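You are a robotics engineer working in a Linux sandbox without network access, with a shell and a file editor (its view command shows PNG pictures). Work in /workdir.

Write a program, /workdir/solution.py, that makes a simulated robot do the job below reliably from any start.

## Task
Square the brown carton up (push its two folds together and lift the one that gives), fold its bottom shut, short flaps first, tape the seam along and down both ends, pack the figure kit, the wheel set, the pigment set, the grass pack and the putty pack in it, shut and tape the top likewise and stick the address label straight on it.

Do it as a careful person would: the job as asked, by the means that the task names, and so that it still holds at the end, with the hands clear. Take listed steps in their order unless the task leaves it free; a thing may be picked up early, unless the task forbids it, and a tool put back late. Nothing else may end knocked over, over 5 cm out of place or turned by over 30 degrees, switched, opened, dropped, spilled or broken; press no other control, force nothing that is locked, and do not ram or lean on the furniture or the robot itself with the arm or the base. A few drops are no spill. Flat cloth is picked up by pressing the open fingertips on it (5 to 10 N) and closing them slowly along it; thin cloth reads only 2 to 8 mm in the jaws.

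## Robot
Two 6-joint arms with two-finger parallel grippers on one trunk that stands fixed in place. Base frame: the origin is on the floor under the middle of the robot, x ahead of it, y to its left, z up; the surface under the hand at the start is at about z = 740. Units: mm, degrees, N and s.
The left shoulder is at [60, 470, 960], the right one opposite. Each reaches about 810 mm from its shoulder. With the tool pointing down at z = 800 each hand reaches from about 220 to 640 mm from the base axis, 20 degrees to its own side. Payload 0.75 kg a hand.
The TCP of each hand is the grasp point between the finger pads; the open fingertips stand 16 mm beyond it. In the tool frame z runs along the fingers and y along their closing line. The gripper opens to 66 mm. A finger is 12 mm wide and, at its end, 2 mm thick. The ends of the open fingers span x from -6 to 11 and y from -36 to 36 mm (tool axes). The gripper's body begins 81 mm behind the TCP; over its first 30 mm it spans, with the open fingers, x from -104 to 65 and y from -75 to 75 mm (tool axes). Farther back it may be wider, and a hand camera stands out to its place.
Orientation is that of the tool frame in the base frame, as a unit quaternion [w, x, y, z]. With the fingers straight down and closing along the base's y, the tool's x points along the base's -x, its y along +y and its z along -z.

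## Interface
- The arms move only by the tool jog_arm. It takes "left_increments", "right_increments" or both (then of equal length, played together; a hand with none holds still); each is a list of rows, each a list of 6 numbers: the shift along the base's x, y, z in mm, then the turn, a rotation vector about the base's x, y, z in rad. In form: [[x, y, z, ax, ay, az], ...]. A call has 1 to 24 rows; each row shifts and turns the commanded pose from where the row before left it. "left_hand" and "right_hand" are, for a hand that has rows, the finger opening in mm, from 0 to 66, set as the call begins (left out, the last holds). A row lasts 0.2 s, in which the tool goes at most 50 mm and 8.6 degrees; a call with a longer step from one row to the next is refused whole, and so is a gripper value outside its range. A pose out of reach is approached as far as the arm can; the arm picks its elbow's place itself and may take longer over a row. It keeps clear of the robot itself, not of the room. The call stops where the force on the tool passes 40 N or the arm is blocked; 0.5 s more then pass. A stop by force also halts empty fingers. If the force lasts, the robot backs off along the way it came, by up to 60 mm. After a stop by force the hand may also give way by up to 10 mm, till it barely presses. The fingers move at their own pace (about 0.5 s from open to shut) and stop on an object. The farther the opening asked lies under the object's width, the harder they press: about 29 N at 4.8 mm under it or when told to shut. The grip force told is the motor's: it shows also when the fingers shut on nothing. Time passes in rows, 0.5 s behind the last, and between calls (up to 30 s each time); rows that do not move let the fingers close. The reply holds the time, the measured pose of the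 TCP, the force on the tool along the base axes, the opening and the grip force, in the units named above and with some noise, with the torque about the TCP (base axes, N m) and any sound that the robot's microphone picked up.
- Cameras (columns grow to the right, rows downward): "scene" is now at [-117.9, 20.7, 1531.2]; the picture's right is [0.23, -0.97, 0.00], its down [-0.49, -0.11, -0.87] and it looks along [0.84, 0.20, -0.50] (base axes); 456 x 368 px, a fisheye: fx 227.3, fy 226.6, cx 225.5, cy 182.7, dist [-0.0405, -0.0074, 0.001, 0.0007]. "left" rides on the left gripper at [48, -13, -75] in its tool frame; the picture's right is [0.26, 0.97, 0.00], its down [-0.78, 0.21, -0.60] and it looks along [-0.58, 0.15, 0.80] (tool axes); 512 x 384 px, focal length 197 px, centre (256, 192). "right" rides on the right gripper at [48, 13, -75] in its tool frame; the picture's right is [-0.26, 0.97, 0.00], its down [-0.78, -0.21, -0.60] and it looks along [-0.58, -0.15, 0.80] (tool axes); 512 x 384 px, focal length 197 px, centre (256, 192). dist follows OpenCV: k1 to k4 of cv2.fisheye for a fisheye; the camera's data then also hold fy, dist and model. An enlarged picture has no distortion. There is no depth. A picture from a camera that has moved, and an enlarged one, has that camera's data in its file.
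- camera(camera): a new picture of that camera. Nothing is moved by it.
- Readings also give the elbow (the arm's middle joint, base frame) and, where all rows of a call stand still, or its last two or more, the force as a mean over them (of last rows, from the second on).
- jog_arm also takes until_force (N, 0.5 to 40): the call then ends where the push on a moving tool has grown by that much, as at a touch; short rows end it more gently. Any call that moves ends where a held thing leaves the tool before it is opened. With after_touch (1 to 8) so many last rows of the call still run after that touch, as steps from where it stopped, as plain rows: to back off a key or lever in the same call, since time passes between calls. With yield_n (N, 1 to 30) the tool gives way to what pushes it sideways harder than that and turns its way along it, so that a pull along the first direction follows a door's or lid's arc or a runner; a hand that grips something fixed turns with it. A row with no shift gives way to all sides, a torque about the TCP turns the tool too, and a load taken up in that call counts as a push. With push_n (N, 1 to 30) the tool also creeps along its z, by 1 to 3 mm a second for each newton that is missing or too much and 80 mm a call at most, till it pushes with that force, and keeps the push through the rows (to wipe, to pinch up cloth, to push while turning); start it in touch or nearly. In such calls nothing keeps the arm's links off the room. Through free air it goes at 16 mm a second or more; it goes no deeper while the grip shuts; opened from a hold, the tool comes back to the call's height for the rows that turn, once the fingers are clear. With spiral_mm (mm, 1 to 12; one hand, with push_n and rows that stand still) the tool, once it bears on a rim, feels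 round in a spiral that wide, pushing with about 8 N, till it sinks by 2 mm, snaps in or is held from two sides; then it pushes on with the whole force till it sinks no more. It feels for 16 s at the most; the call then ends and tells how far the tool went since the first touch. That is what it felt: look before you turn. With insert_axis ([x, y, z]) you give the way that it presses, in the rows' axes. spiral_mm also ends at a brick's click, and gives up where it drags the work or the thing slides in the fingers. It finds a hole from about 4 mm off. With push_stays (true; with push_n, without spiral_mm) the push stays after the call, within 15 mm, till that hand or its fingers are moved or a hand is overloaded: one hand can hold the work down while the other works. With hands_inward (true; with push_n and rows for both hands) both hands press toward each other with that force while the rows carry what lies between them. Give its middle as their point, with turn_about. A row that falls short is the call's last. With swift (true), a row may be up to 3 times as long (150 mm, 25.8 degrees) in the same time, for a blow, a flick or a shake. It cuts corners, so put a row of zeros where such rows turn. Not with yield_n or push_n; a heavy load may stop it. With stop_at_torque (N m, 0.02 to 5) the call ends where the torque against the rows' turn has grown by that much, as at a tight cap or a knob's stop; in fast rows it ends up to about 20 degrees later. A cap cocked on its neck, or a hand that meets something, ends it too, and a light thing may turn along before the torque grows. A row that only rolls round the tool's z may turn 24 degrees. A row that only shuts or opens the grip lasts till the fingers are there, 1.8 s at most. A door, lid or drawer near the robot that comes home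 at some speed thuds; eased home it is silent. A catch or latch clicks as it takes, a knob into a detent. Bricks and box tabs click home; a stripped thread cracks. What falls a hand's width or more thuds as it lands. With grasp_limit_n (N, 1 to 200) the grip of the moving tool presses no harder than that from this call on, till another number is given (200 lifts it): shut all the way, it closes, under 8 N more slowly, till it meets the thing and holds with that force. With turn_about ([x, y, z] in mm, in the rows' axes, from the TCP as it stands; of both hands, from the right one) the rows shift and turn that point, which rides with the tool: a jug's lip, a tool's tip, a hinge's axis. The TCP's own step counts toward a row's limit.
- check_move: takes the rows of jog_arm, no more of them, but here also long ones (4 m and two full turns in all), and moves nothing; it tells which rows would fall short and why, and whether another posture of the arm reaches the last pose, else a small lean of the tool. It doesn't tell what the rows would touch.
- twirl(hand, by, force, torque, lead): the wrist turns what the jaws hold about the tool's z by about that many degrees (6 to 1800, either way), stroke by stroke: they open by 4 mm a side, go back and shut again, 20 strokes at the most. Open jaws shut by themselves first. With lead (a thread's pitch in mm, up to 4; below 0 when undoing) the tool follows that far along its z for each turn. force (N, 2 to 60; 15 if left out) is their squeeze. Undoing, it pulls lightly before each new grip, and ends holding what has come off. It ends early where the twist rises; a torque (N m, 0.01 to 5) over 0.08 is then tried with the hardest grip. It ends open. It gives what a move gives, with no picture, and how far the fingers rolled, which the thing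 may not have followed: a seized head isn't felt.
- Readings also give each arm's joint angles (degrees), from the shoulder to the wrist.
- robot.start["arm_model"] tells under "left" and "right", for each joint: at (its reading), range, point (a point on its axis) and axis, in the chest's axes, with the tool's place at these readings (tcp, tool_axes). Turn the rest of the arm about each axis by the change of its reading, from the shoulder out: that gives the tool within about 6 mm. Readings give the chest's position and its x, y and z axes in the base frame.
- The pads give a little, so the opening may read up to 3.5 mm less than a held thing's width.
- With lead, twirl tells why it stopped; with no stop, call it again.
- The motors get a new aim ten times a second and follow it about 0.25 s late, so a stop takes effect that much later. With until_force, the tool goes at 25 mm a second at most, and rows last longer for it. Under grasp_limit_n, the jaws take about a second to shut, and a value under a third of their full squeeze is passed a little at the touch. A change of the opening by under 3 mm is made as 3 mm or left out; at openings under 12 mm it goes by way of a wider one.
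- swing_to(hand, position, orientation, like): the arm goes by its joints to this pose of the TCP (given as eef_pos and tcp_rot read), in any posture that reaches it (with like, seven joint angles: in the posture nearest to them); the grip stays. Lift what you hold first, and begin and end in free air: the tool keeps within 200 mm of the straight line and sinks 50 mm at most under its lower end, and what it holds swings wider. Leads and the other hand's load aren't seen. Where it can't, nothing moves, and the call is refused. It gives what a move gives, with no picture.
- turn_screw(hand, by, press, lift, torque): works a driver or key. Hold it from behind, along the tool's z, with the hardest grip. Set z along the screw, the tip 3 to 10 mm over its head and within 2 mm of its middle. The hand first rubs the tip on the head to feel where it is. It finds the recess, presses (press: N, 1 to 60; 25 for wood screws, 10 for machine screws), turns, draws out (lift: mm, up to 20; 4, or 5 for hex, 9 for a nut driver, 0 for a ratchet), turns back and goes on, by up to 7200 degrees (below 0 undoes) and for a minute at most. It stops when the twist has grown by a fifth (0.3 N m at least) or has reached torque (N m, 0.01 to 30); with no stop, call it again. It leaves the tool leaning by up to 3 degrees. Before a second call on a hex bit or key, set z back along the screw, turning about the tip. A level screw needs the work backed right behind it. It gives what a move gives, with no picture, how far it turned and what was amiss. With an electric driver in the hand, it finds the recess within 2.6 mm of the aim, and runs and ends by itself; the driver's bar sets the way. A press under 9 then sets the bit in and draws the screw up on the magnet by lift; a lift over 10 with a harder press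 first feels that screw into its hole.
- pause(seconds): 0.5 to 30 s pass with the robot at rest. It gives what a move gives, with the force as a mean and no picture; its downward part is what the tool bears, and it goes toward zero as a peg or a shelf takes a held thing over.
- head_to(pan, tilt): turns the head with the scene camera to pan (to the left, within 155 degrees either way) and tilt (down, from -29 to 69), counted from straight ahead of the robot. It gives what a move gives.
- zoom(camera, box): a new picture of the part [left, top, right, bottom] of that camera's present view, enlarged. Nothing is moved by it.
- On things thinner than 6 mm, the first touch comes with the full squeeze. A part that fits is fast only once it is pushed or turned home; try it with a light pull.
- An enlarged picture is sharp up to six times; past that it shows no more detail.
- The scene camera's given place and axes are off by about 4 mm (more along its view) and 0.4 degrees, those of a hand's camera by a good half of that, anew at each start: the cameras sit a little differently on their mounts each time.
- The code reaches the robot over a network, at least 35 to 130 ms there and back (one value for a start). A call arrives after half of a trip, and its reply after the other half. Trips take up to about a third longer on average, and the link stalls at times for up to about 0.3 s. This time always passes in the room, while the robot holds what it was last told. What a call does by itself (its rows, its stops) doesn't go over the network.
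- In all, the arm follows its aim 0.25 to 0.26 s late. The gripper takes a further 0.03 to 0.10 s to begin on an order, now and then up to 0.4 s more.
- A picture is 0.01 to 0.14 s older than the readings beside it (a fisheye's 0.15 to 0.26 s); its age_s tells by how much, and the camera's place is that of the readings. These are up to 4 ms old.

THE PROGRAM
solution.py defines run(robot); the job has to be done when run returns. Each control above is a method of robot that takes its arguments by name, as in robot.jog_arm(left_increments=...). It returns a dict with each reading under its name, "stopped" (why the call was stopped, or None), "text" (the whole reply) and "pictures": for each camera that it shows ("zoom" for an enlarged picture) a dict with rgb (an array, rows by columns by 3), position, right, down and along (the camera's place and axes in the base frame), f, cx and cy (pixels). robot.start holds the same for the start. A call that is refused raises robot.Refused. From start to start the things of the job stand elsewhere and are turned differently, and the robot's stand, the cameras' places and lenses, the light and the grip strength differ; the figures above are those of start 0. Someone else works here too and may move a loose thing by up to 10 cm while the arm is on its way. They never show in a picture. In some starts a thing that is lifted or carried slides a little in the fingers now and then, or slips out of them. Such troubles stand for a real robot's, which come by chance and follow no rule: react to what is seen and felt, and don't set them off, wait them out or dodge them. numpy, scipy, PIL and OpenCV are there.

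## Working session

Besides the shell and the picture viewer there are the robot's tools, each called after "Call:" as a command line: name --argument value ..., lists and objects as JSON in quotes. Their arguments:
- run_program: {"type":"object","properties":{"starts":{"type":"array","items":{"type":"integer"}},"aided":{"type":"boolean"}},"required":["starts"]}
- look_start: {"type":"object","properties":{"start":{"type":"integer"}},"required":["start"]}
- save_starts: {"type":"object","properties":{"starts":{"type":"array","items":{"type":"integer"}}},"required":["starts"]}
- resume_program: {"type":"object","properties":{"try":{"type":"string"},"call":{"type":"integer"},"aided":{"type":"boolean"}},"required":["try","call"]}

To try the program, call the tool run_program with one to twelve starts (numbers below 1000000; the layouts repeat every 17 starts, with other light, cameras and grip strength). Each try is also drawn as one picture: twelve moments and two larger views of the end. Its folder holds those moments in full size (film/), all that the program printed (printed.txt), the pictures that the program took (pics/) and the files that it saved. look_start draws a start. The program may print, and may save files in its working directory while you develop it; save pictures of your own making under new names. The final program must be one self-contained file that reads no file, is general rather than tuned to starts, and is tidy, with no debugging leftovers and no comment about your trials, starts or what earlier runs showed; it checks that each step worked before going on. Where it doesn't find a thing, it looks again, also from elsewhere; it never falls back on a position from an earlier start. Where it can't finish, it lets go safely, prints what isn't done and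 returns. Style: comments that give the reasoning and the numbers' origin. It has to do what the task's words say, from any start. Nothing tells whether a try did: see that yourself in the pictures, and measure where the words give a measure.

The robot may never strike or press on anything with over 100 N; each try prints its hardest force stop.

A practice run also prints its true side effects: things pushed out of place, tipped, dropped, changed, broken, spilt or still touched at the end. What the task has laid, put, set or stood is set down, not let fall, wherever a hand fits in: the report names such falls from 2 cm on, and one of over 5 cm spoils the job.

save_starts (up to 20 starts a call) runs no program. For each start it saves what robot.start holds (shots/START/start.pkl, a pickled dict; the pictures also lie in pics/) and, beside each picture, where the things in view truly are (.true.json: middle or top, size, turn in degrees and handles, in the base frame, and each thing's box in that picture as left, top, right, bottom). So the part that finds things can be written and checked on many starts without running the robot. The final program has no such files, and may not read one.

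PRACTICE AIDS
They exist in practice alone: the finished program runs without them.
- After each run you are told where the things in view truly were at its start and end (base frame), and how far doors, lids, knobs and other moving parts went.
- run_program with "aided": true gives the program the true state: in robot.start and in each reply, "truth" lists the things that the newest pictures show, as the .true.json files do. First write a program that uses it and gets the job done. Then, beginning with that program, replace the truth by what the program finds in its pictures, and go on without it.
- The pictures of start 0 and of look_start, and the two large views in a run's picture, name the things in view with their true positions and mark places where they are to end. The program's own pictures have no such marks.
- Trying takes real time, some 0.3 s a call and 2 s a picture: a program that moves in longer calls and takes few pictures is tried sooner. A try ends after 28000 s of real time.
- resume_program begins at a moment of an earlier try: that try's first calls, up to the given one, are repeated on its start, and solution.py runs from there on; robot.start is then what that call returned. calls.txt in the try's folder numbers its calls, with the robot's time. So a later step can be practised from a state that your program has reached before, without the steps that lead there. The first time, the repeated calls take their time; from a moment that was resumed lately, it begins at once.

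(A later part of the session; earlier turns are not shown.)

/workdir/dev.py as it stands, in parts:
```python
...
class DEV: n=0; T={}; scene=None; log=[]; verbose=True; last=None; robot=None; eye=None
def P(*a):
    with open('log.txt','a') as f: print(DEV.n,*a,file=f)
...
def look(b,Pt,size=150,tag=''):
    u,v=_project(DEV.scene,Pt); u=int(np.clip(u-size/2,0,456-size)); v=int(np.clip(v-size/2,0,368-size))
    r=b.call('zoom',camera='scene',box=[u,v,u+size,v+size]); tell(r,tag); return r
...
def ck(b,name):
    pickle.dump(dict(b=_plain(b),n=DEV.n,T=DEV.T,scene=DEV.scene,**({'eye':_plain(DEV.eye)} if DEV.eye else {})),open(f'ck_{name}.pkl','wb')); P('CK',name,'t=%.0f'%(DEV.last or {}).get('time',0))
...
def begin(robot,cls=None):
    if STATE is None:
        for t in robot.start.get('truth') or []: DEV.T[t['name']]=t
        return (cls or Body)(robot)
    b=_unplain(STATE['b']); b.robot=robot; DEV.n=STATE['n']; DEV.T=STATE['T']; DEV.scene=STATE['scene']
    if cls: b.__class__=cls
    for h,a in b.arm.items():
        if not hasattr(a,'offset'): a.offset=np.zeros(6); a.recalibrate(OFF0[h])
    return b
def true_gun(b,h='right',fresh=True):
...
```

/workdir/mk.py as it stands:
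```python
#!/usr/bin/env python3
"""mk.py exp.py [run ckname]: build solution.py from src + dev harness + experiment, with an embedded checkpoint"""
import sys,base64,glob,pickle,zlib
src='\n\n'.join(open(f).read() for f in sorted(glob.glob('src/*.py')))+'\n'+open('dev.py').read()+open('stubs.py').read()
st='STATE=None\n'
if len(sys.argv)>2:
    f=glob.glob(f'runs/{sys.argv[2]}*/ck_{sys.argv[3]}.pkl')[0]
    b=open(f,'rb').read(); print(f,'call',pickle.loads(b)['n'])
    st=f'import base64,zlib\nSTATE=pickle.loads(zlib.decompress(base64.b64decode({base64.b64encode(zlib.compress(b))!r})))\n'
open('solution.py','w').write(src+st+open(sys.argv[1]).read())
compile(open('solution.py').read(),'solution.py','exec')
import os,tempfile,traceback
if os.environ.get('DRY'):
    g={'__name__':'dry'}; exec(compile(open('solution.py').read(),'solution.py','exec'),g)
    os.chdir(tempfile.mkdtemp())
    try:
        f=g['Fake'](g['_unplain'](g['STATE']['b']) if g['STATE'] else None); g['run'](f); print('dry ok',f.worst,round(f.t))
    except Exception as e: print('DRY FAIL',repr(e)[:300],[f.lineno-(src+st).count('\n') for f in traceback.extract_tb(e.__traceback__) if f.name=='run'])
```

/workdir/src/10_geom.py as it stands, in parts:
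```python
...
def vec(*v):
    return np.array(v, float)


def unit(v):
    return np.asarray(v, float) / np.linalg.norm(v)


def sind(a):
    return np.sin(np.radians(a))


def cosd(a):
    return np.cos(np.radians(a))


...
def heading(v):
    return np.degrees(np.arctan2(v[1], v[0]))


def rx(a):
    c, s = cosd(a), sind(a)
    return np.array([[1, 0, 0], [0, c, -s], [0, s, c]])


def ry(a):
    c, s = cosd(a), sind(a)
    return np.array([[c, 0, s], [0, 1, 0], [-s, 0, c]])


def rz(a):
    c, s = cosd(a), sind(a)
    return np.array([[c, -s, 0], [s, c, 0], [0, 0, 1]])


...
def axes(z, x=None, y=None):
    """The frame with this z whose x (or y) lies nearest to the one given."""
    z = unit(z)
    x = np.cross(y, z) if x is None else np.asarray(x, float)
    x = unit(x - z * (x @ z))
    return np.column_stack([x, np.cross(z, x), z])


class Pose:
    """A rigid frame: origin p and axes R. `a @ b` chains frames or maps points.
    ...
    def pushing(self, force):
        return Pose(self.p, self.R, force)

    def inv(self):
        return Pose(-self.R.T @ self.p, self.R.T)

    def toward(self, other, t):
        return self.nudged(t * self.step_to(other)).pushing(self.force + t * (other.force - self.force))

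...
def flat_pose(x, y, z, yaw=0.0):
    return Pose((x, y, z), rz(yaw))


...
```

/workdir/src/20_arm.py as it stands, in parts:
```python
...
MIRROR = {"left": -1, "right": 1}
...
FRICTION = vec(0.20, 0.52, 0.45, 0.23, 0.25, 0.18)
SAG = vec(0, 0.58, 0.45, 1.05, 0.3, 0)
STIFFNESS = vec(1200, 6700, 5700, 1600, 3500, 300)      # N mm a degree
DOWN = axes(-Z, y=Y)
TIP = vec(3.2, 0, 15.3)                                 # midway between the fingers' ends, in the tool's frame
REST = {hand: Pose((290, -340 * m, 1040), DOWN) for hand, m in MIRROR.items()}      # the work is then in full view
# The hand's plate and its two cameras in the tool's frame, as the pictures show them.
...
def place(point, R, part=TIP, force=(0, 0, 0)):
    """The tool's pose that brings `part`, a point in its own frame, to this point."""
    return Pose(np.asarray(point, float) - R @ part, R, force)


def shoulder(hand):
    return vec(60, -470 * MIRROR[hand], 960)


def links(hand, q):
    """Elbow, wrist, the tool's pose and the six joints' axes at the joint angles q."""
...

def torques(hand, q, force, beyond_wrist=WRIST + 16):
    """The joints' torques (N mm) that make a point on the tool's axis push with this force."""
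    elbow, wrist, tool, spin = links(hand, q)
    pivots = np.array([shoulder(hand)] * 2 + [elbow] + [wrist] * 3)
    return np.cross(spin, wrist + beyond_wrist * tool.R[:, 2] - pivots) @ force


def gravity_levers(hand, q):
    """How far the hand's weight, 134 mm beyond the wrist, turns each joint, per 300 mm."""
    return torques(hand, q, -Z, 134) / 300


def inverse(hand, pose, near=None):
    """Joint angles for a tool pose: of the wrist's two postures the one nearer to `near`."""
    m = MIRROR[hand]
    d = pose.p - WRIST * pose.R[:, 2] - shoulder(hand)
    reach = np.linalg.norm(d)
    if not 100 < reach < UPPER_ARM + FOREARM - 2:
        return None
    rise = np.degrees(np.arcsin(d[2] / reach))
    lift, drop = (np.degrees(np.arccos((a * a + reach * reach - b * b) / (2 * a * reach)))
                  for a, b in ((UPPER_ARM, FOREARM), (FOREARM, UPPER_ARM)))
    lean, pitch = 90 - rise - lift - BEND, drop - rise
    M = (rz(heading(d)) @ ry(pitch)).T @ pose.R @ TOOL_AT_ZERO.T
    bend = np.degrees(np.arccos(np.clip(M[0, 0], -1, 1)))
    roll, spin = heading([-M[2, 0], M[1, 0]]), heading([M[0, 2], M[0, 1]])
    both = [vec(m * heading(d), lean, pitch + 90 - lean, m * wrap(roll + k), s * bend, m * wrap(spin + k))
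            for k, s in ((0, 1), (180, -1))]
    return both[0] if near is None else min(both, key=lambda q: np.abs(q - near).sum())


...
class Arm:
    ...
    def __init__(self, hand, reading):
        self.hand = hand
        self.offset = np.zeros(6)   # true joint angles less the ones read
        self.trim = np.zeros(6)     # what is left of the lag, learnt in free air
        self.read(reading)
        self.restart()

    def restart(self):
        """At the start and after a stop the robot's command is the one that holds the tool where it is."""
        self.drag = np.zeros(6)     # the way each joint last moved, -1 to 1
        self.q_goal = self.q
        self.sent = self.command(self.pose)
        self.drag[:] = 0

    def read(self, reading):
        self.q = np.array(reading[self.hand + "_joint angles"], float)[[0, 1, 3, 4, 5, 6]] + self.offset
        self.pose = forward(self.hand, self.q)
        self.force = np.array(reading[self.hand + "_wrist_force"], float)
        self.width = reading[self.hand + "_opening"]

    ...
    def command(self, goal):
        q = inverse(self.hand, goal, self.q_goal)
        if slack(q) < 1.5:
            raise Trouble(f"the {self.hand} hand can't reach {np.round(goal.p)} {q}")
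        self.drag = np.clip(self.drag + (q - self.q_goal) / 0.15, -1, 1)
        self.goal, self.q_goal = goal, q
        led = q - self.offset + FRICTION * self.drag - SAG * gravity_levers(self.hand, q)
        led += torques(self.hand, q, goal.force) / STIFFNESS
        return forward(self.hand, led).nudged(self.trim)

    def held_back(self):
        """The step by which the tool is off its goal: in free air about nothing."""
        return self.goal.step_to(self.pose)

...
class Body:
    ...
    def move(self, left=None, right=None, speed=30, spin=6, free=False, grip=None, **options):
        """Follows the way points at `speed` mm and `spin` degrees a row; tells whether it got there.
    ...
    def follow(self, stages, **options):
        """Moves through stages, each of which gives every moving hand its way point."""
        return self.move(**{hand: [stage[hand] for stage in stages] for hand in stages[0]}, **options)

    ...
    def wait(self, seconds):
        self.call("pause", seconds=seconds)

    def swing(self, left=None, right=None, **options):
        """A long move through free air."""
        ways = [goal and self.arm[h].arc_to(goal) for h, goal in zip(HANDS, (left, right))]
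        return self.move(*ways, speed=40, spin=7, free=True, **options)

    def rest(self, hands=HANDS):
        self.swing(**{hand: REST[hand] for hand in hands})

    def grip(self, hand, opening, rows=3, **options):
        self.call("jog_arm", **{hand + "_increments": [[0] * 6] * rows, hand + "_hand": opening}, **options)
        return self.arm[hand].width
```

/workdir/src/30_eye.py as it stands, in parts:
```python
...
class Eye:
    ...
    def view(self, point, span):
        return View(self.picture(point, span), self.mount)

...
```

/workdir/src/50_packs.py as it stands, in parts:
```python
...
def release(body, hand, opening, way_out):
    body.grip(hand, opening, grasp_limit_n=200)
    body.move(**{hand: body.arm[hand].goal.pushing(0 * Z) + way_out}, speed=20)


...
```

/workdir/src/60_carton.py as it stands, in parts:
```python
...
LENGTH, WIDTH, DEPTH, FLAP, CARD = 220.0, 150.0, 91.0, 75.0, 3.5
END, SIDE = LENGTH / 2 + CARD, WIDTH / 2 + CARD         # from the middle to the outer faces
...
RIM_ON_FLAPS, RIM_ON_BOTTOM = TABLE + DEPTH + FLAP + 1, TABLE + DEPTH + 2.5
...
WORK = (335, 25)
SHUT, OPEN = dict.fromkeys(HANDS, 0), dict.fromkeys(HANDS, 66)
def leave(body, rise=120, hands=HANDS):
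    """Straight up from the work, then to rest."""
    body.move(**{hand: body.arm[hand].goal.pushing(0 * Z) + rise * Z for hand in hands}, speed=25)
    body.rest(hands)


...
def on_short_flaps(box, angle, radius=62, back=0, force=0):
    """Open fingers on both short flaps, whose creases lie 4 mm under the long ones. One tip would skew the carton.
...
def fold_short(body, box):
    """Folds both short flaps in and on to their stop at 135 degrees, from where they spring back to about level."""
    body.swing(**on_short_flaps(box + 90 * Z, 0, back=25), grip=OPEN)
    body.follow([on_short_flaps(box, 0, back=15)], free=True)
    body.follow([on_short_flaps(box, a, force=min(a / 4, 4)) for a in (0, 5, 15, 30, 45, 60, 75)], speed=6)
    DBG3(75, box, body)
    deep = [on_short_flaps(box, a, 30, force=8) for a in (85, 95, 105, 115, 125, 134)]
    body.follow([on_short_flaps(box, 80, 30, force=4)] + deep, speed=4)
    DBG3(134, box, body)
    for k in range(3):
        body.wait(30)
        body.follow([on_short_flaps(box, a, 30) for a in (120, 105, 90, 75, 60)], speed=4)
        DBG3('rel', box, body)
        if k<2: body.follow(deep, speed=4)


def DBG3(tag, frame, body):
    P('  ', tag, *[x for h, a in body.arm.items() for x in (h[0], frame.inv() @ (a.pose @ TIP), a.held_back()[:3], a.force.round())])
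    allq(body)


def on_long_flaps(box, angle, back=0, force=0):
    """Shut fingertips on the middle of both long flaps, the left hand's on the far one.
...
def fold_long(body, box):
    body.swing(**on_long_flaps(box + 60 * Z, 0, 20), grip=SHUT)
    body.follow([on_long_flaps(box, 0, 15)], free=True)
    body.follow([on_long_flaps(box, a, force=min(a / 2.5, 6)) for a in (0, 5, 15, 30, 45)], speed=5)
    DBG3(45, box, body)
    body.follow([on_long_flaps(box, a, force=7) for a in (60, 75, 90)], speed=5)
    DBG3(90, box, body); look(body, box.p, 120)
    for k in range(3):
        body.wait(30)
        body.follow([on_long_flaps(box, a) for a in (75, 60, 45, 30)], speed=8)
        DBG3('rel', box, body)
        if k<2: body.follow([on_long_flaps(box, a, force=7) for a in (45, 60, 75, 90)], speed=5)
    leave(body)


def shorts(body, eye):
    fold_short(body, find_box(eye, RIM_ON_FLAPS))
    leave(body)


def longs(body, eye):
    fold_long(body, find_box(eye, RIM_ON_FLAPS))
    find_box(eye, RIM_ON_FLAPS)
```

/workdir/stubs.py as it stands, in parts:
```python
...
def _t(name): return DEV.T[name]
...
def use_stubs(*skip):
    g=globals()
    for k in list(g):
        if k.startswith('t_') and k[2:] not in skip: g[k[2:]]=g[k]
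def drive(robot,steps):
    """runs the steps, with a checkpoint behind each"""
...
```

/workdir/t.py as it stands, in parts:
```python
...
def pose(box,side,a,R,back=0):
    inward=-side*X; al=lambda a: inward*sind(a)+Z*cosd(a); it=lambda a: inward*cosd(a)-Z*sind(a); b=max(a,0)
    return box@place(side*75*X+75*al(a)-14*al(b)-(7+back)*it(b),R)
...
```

View /workdir/v/a.png

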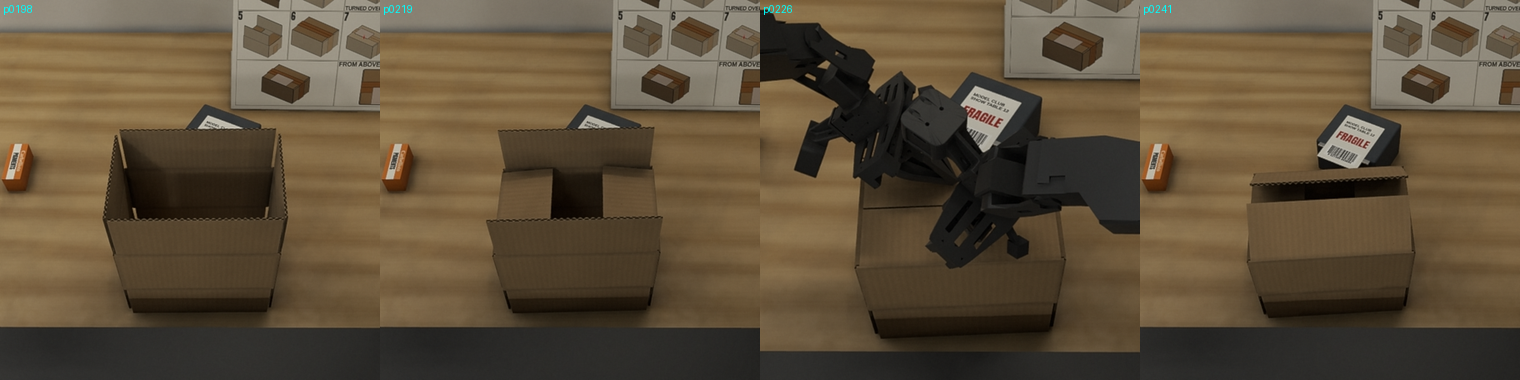

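```bash
cd /workdir
python3 - <<'E'
p='src/20_arm.py'; s=open(p).read()
a=s.index('def torques('); b=s.index('def inverse(')
s=s[:a]+'''def torques(hand, q, force, part):
    """The joints' torques (N mm) that make `part`, a point in the tool's frame, push with this force."""
    elbow, wrist, tool, spin = links(hand, q)
    pivots = np.array([shoulder(hand)] * 2 + [elbow] + [wrist] * 3)
    return np.cross(spin, tool @ part - pivots) @ force


'''+s[b:]
s=s.replace('''        self.read(reading)
        self.restart()
''','''        self.unload()
        self.read(reading)
        self.restart()

    def unload(self):
        self.contact = TIP          # the point that pushes, in the tool's frame
        self.load = 0 * Z, TIP      # the force that holds up what is carried, and where its middle is
''',1)
s=s.replace('''        led = q - self.offset + FRICTION * self.drag - SAG * gravity_levers(self.hand, q)
        led += torques(self.hand, q, goal.force) / STIFFNESS
''','''        led = q - self.offset + FRICTION * self.drag + SAG * torques(self.hand, q, Z, HAND_MIDDLE) / 300
        led += (torques(self.hand, q, goal.force, self.contact) + torques(self.hand, q, *self.load)) / STIFFNESS
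''')
s=s.replace("REST = {hand","HAND_MIDDLE = vec(0, 0, -66)\nREST = {hand")
open(p,'w').write(s)
p='dev.py'; s=open(p).read()
s=s.replace("        if not hasattr(a,'offset')","        if not hasattr(a,'load'): a.unload()\n        if not hasattr(a,'offset')")
open(p,'w').write(s)
p='src/60_carton.py'; s=open(p).read()
a=s.index("    DBG3(134, box, body)"); b=s.index("def DBG3")
s=s[:a]+'''    DBG3(134, box, body)
    body.wait(25)
    body.follow([on_short_flaps(box, a, 30) for a in (120, 105, 90, 75, 60)], speed=5)
    leave(body)


'''+s[b:]
s=s.replace("(85, 95, 105, 115, 125, 134)","(85, 95, 105, 115, 125, 132)")
a=s.index("    DBG3(90, box, body); look")
s=s[:a]+'''    DBG3(90, box, body)
    body.wait(25)
    body.follow([on_long_flaps(box, a) for a in (75, 60, 45)] + [on_long_flaps(box, 45, 15)], speed=8)
    leave(body)


def shorts(body, eye):
    fold_short(body, find_box(eye, RIM_ON_FLAPS))


def longs(body, eye):
    fold_long(body, find_box(eye, RIM_ON_FLAPS))


def at_corners(box, side, back=0, force=0):
    """Open fingers astride two opposite upright edges: the left hand's is the far (side 1) or near one of its end."""
    stage = {}
    for hand, m in MIRROR.items():
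        corner, out = -m * vec(side * SIDE, END, 0), -m * unit((side, 1, 0))
        tool = place(corner + (back - 31) * out - 27 * Z, axes(-Z - 0.27 * out, x=out))
        stage[hand] = (box @ tool).pushing(-force * box.R @ unit(corner))
    return stage


def slide(body, box, goal, side):
    """Pushes and turns the standing carton over the table. Held by two corners, it needs no friction."""
    body.swing(**at_corners(box + 110 * Z, side, 20), grip=OPEN)
    body.follow([at_corners(box + 10 * Z, side, 18), at_corners(box, side, 14)], speed=20, free=True)
    body.follow([at_corners(box, side, 0, f) for f in (0, 3)], speed=5)
    body.follow([at_corners(box.toward(goal, t), side, 0, 3) for t in np.linspace(0, 1, 19)[1:]], speed=15, spin=5)
    DBG3('slid', goal, body)
    body.follow([at_corners(goal, side), at_corners(goal, side, 14)], speed=7)
    leave(body)


def half_turn(body, eye, rim):
    """In two quarter turns, which is as far as the hands can go round."""
    across = flat_pose(*WORK, rim, 90)
    slide(body, find_box(eye, rim), across, 1)
    slide(body, find_box(eye, rim, flat_pose(*WORK, rim, -90)), flat_pose(*WORK, rim), -1)
'''
open(p,'w').write(s)
E
cat > src/70_tape.py <<'E'
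# ---------------------------------------------------------------- taping

# The gun's frame is in its middle: x from the handle to the roller, z along the roller's axle.
HANDLE, ROLLER, GUN_FOOT, GUN_MIDDLE = vec(-95, -17, 0), vec(142, -52, 0), vec(150, -52, -27), vec(35, 0, 0)
ROLLER_RADIUS, GUN_WEIGHT = 11, 3.5
GUN_READY = Pose((370, -370, 1090), rx(15) @ ry(26) @ DOWN)       # the gun then hangs clear of everything


def on_handle(gun):
    return Pose(gun @ HANDLE + 8 * Z, axes(-Z, y=gun.R[:, 1]))


def take_gun(body, eye):
    """The gun lies on its side. Lifted by the handle, it swings down between the pads till it hangs nearly straight.

    Gives the place where it lay.
    """
    arm = body.arm["right"]
    gun = find_gun(eye)
    tool = on_handle(gun)
    body.swing(right=tool + 150 * Z, grip={"right": 50})
    body.move(right=tool + 35 * Z, free=True)
    body.move(right=tool, speed=10)
    body.grip("right", 0, rows=5, grasp_limit_n=200)
    arm.load = GUN_WEIGHT * Z, vec(-55, 17, 118)
    body.move(right=[tool + gun.R @ way for way in ((20, 0, 112), (80, 0, 212), (100, 30, 312))], speed=15)
    body.move(right=GUN_READY, spin=4, free=True)
    return gun


def put_gun_back(body, eye, gun):
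    """Stands the gun on its roller's end where that lay, and lowers the handle on an arc about it."""
    arm, tool = body.arm["right"], on_handle(gun)
    body.move(right=tool + gun.R @ (140, 0, 292), speed=20, spin=4, free=True)
    foot = find_held_gun(body, eye) @ GUN_FOOT
    radius, hang = np.hypot(foot[0], foot[2]), heading((-foot[0], foot[2]))

    def leaning(angle, rise=-1):
        return place(gun @ GUN_FOOT + rise * Z, tool.R, vec(-radius * cosd(angle), foot[1], radius * sind(angle)))

    body.move(right=leaning(hang, 15), speed=15, free=True)
    body.move(right=leaning(hang, 2), speed=5)
    arm.unload()
    body.move(right=[leaning(a) for a in np.linspace(hang, 9, 9)], speed=10)
    release(body, "right", 50, 120 * Z)
    body.rest()


def rolling(box, held, y, z, lean, push=(0, 0), aside=0):
    """The tool's pose that puts the roller's axle across the seam at y, z; the handle leans ahead, to the right."""
    R = rx(lean) @ ry(aside) @ axes(X, x=-Z)
    return (box @ place((0, y, z), R, ROLLER) @ held.inv()).pushing(box.R @ (0, *push))


def holding_down(box, rise, force=0):
    """The left fingers on both long flaps near their left end, one each side of the seam."""
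    return (box @ place((0, 90, CARD + rise), rx(-45) @ rz(90) @ DOWN)).pushing(-force * Z)


def backing(box, back=0, force=0):
    """The left fingers against the left wall, at the height where the roller presses on the right one."""
    return (box @ place((0, END + 3.5 + back, -45), rx(-50) @ rz(90) @ DOWN)).pushing(-force * box.R[:, 1])


def DBG4(tag, box, body, size=0):
    G = true_gun(body); a = body.arm['right']
    P('  ', tag, 'roller', box.inv() @ (G @ ROLLER), 'lean %.0f' % heading((box.R.T @ G.R[:, 0])[[2, 1]] * (-1, 1)), 'e', a.held_back(), a.force.round(), 'L', body.arm['left'].held_back()[:3])
    if size: look(body, box @ (0, -60, 0), size)


def lay_strip(body, eye, rim, first):
    """Tapes from just left of the middle along the seam to the right, and on down that wall."""
    arm = body.arm["right"]
    gun = take_gun(body, eye)
    box = find_box(eye, rim)
    held = find_held_gun(body, eye)
    arm.contact, arm.load = held @ ROLLER, (GUN_WEIGHT * Z, held @ GUN_MIDDLE)
    ck(body, 'gun')
    if first:
        body.swing(left=holding_down(box, 100) + 60 * Y, grip={"left": 56})
        body.move(left=holding_down(box, 60), free=True)
        body.move(left=[holding_down(box, 40), holding_down(box, 6, 8), holding_down(box, 0, 15)], speed=5)
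        DBG3('held', box, body)
    top = CARD + ROLLER_RADIUS
    body.move(right=[rolling(box, held, -190, 75, 25, aside=-10), rolling(box, held, -100, 75, 35, aside=-5),
                     rolling(box, held, 20, top + 20, 38)], speed=20, spin=4, free=True)
    DBG4('over', box, body)
    held = find_held_gun(body, eye)
    body.move(right=[rolling(box, held, 20, top, 38, (0, -f)) for f in (3, 10)], speed=5)
    DBG4('down', box, body)
    body.move(right=rolling(box, held, -105, top, 38, (-1, -10)), speed=5)
    DBG4('end', box, body, 110)
    if first:
        body.move(left=[holding_down(box, 0), holding_down(box, 25) + 45 * Y], speed=8)
    else:
        body.swing(left=backing(box, 45) + 80 * Z, grip={"left": 66})
    body.move(left=backing(box, 12), free=True, grip={"left": 66})
    body.move(left=backing(box), speed=4)
    DBG3('backed', box, body)
    wall = -END - ROLLER_RADIUS
    body.move(right=[rolling(box, held, -110, top + 9, 42), rolling(box, held, wall - 12, top + 6, 55),
                     rolling(box, held, wall - 14, -15, 62)], speed=6, spin=3, free=True)
    DBG4('round', box, body)
    ck(body, 'round')
    for y, z, lean, f in ((wall, -15, 64, 0), (wall + 10, -15, 66, 3), (wall + 20, -15, 68, 6), (wall + 20, -40, 68, 6), (wall + 20, -65, 68, 6)):
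        body.move(left=backing(box, 0, f), right=rolling(box, held, y, z, lean, (f, 0)), speed=4, spin=2)
        DBG4('wall', box, body)
    look(body, box @ (0, -60, 0), 110)
    ck(body, 'wall')
    for lean in (58, 50, 44, 38):
        body.move(right=rolling(box, held, wall + 20, -65, lean, (6, 0)), speed=5, spin=2)
        DBG4('cut', box, body)
    body.move(left=backing(box, 15), right=[rolling(box, held, wall - 25, -55, 38), rolling(box, held, wall - 70, -5, 32)], speed=10)
    leave(body, hands=["left"])
    body.move(right=GUN_READY, speed=20, spin=4, free=True)
    put_gun_back(body, eye, gun)
    find_gun(eye)
    look(body, box.p, 120)


def strip1(body, eye):
    lay_strip(body, eye, RIM_ON_FLAPS, True)


def turn1(body, eye):
    half_turn(body, eye, RIM_ON_FLAPS)


def strip2(body, eye):
    lay_strip(body, eye, RIM_ON_FLAPS, False)
E
cat >> stubs.py <<'E'
def t_find_gun(eye,guess=None):
    eye.view(vec(400,-480,770),480); t=_t('red tape gun'); P('gun lies',t['centre'],t['yaw'],t['tilt'])
    return flat_pose(*t['centre'],t['yaw'])
def t_find_held_gun(body,eye):
    a=body.arm['right']; eye.view(a.pose@vec(-55,0,130),330)
    return a.pose.inv()@true_gun(body)
E
cat > e1.py <<'E'
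def run(robot):
    DEV.verbose=False
    use_stubs(); drive(robot,[strip1,turn1,strip2])
E
python3 mk.py e1.py 071_start6 longs
```

```text
runs/071_start6/ck_longs.pkl call 241
```

Call:
resume_program --try "071_start6" --call 241 --aided true

```text
start 6: the program ran to its end; ended at 746 s after 76 calls; force stops 0; side effects: none; picture: runs/072_start6/film.png
truly, at the start (base frame, mm): figure kit middle [265.0, 110.0, 753.0], turned -90.0 degrees; brown carton inside top [287.0, -96.0, 818.0], turned -66.0 degrees; wheel set middle [634.0, 166.0, 755.0], turned 7.0 degrees; pigment set middle [586.0, -171.0, 757.0], turned 34.0 degrees; grass pack middle [352.0, 132.0, 752.0], turned -102.0 degrees; putty pack middle [541.0, 185.0, 754.0], turned 39.0 degrees; address label middle [559.0, -47.0, 815.0], turned -91.0 degrees; brown carton left wall middle [309.0, -48.0, 748.0], turned to 2.0 degrees (shut 90.0, open 0.0); brown carton front bottom flap middle [247.0, -114.0, 742.0], turned to 0.0 degrees (shut 90.0, open 0.0); brown carton left bottom flap middle [236.0, -81.0, 748.0], turned to 0.0 degrees (shut 90.0, open 0.0); brown carton back wall middle [385.0, -216.0, 751.0], turned to 178.0 degrees (shut 90.0, open 0.0); brown carton front top flap middle [399.0, -45.0, 742.0], turned to 0.0 degrees (shut 90.0, open 0.0); brown carton left top flap middle [381.0, -15.0, 748.0], turned to 0.0 degrees (shut 90.0, open 0.0); brown carton back bottom flap middle [309.0, -251.0, 751.0], turned to 0.0 degrees (shut 90.0, open 0.0); brown carton back top flap middle [461.0, -182.0, 751.0], turned to 0.0 degrees (shut 90.0, open 0.0); label feeder middle [585.0, -48.0, 777.0], turned -91.0 degrees
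truly, at the end (base frame, mm): brown carton middle [335.0, -50.0, 861.0], turned 1.0 degrees; figure kit middle [425.0, 444.0, 753.0], turned 1.0 degrees; brown carton inside top [334.0, 27.0, 901.0], turned 1.0 degrees; wheel set middle [422.0, 560.0, 755.0], turned -14.0 degrees; pigment set middle [544.0, 373.0, 757.0], turned -179.0 degrees; grass pack middle [546.0, 491.0, 752.0], turned 1.0 degrees; putty pack middle [543.0, 612.0, 754.0], turned 1.0 degrees; address label middle [551.0, 9.0, 815.0], turned -118.0 degrees; brown carton right bottom flap middle [410.0, 28.0, 903.0], turned to 89.9 degrees (shut 90.0, open 0.0); brown carton left wall middle [224.0, 26.0, 861.0], turned to 88.7 degrees (shut 90.0, open 0.0); brown carton left bottom flap middle [262.0, 25.0, 903.0], turned to 89.9 degrees (shut 90.0, open 0.0); brown carton right wall middle [448.0, 28.0, 861.0], turned to 88.7 degrees (shut 90.0, open 0.0); brown carton front bottom flap middle [335.0, -12.0, 907.0], turned to 90.2 degrees (shut 90.0, open 0.0); brown carton back wall middle [337.0, 104.0, 861.0], turned to 91.3 degrees (shut 90.0, open 0.0); brown carton back bottom flap middle [337.0, 65.0, 907.0], turned to 90.2 degrees (shut 90.0, open 0.0); brown carton left top flap middle [224.0, 26.0, 782.0], turned to 0.0 degrees (shut 90.0, open 0.0)
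truly, parts that move: brown carton left wall turns from 90 (shut) to 0 (open) degrees: 2 at the start, 2 to 89.8 on the way, 88.7 at the end; brown carton front bottom flap turns from 90 (shut) to 0 (open) degrees: 0 at the start, 0 to 90.3 on the way, 90.2 at the end; brown carton left bottom flap turns from 90 (shut) to 0 (open) degrees: 0 at the start, 0 to 137.4 on the way, 89.9 at the end; brown carton back wall turns from 90 (shut) to 0 (open) degrees: 178 at the start, 90.2 to 178 on the way, 91.3 at the end; brown carton front top flap turns from 90 (shut) to 0 (open) degrees: 0 at the start, 0 to 1.4 on the way, 0.2 at the end; brown carton left top flap turns from 90 (shut) to 0 (open) degrees: 0 at the start, 0 to 0 on the way, 0 at the end; brown carton back bottom flap turns from 90 (shut) to 0 (open) degrees: 0 at the start, 0 to 90.3 on the way, 90.2 at the end; brown carton back top flap turns from 90 (shut) to 0 (open) degrees: 0 at the start, 0 to 1.2 on the way, 1.2 at the end
```

```bash
cd /workdir && N=100 W=200 ./G 072 | grep -v " T " ; ./M 072 4 380 'look|find_held'
```

```text
== 072_start6
242 gun lies [429.0, -479.0, 769.0] -4.0 0
246 r grip 0 -> 21.9
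252 gun 252 roller [377.3 -342.4 835.1] x [7. 23. -97.] in hand: roller [-118.2 -36.5 221.5] handle [0.2 1.8 18.7] swing -30 lean -1
252 CK gun t=0
255 held l [-0.1 89.1 6.1] [-0. -0.8 2.5] [0. 0. 18.] r [9. -407. 167.1] [-0.9 0.4 -4.1] [-2. -1. -2.]
256 Q [246.0, 34.0, 861.0] -86.0 90 bB=90 fB=90 lB=90 lw=89 rB=90
258 gun 258 roller [323. 64.1 939.7] x [-4. 62. -78.] in hand: roller [-119.9 -34.2 224.6] handle [-1.1 1.2 21.5] swing -30 lean -0
258 over roller [2.8 25. 32.7] lean 39 e [1.4 1. -0.5 -0. 0.2 -0.9] [-15. -10. -14.] L [0.3 -0.9 2.6]
260 gun 260 roller [323. 62. 938.] x [-4. 61. -79.] in hand: roller [-119.8 -36.9 224.6] handle [-1.4 1.9 21.9] swing -30 lean -1
261 >> heard: rip
262 gun 262 roller [320.6 59. 918.3] x [-5. 62. -78.] in hand: roller [-119.7 -36. 224.6] handle [-2.2 1.4 21.2] swing -30 lean -1
262 down roller [-0. 20.1 11.3] lean 38 e [1.1 -0.4 -3.7 -0. 0.1 0.3] [9. 7. 7.] L [0.3 -0.9 2.6]
263 >> heard: rip, rip, rip, rip
265 gun 265 roller [331.5 -66.8 918.7] x [-4. 62. -78.] in hand: roller [-119.9 -31. 223.1] handle [-0.4 2.6 20.2] swing -31 lean 0
265 end roller [2. -106.2 11.7] lean 39 e [2.5 -2.9 -6.2 -0.6 0.2 0. ] [12. 6. 6.] L [0.3 -0.9 2.6]
269 backed l [1.6 115.8 -44.9] [1.6 -1.1 0.1] [-5. 4. 4.] r [1.4 -233.5 220.1] [2.3 -4. -6.2] [9. 6. 4.]
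270 Q [245.0, 34.0, 861.0] -86.0 90 bB=90 fB=90 ft=1 lB=90 lw=89
273 gun 273 roller [331.5 -104.2 888.7] x [-6. 88. -48.] in hand: roller [-118.4 -37.5 223.9] handle [-1.4 1.5 20.5] swing -30 lean -1
273 round roller [-0.5 -143.5 -18.3] lean 62 e [-0. -2.8 -2.2 -0.5 1.1 -0.9] [-1. 0. -2.] L [2.3 -2. -0.4]
273 CK round t=0
275 gun 275 roller [327.4 -88.3 889.4] x [-8. 89. -44.] in hand: roller [-118. -36.6 224.6] handle [-2. 1.7 20.4] swing -30 lean -1
275 wall roller [-3.5 -127.4 -17.6] lean 64 e [0.3 -1. -1.7 -0.5 0.8 0. ] [0. -2. 0.] L [3.2 -2.1 -0.1]
277 gun 277 roller [323.1 -89.6 872.8] x [-9. 87. -48.] in hand: roller [-112.9 -57. 223.1] handle [-1.4 0.4 21. ] swing -29 lean -6
277 wall roller [-7.8 -128.4 -34.2] lean 61 e [-0.5 -0.7 -1.3 -0.5 0.8 -0.1] [0. -3. 0.] L [2.8 -2.7 0. ]
278 >> heard: rip
279 gun 279 roller [322.1 -87.9 861.9] x [-10. 86. -49.] in hand: roller [-112.5 -62.6 222.8] handle [-2.4 -0.4 21.2] swing -29 lean -7
279 wall roller [-8.7 -126.6 -45.1] lean 60 e [0.1 -3.4 -2. -2. 2.1 -0.8] [1. -9. 1.] L [2.9 -2.8 0.2]
281 gun 281 roller [324.7 -87.2 837.5] x [-9. 86. -50.] in hand: roller [-114. -65.1 220.9] handle [-2.3 -0.4 21.1] swing -29 lean -7
281 wall roller [-6.1 -126. -69.5] lean 60 e [0.2 -2.3 -0.9 -1.5 2. -0.7] [2. -8. 1.] L [3.6 -2.4 0.3]
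283 gun 283 roller [324.2 -85.1 813.5] x [-9. 86. -50.] in hand: roller [-114.9 -66.3 219.8] handle [-2.1 0.3 21.1] swing -30 lean -8
283 wall roller [-6.5 -124. -93.5] lean 60 e [-0.6 -0.5 -0.6 -1. 1.8 -0.3] [-1. -5. -0.] L [3.6 -2.4 0.3]
284 CK wall t=0
286 gun 286 roller [325.7 -88. 815.6] x [-8. 77. -64.] in hand: roller [-113.6 -68.6 219.8] handle [-2.1 0.2 21.3] swing -29 lean -8
286 cut roller [-5.1 -126.9 -91.4] lean 51 e [0.2 0.3 -2.8 -0.1 0.8 -0. ] [3. -6. -10.] L [2.7 -2.9 -0.2]
288 gun 288 roller [332.2 -91.4 824.2] x [-7. 69. -73.] in hand: roller [-112.9 -65.9 221.3] handle [-2.1 1.1 21.7] swing -29 lean -8
288 cut roller [1.1 -130.8 -82.8] lean 43 e [4.8 -4.5 -0.4 0.4 0.1 -0.4] [2. -9. -7.] L [3.2 -2.5 -0.2]
290 gun 290 roller [332.3 -99.2 828.4] x [-7. 60. -80.] in hand: roller [-111.4 -67.6 221. ] handle [-2.6 0.7 20.8] swing -29 lean -8
290 cut roller [0.7 -138.6 -78.6] lean 37 e [5.2 -8.5 2.1 0.4 0. -0.7] [0. -12. -4.] L [3.7 -1.3 -0.6]
292 gun 292 roller [334.7 -104.5 832.4] x [-5. 51. -86.] in hand: roller [-111.3 -66.7 222.4] handle [-2.8 0.7 21.7] swing -28 lean -8
292 cut roller [2.6 -144.1 -74.6] lean 31 e [6.7 -11.3 4.9 -0.2 -0.2 -1.2] [-10. -17. -1.] L [4.6 -0.3 -0.8]
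293 >> heard: snap
300 gun 300 roller [544.4 -539.7 831. ] x [32. -3. -95.] in hand: roller [-70.8 -36.6 240.9] handle [2.3 1. 17.6] swing -18 lean -1
305 r grip 50 -> 49.8
309 gun lies [418.0, -479.0, 769.0] -4.0 0
310 CK strip1 t=0
315 slid l [57.3 93.8 -28.6] [-2. 0.5 -1.6] [-6. 11. -1.] r [-58.6 -95.8 -26.3] [4.4 -1.9 0.7] [-11. -15. -3.]
316 Q [335.0, -50.0, 862.0] 1.0 90 bB=90 fB=90 lB=90 lw=89 rB=90
317 TROUBLE turn1 the right hand can't reach [437. -42. 992.] None ['turn1:998', 'half_turn:869', 'slide:863', 'leave:617', 'move:1040', 'move:315', 'command:258']
317 CK fail t=746
```

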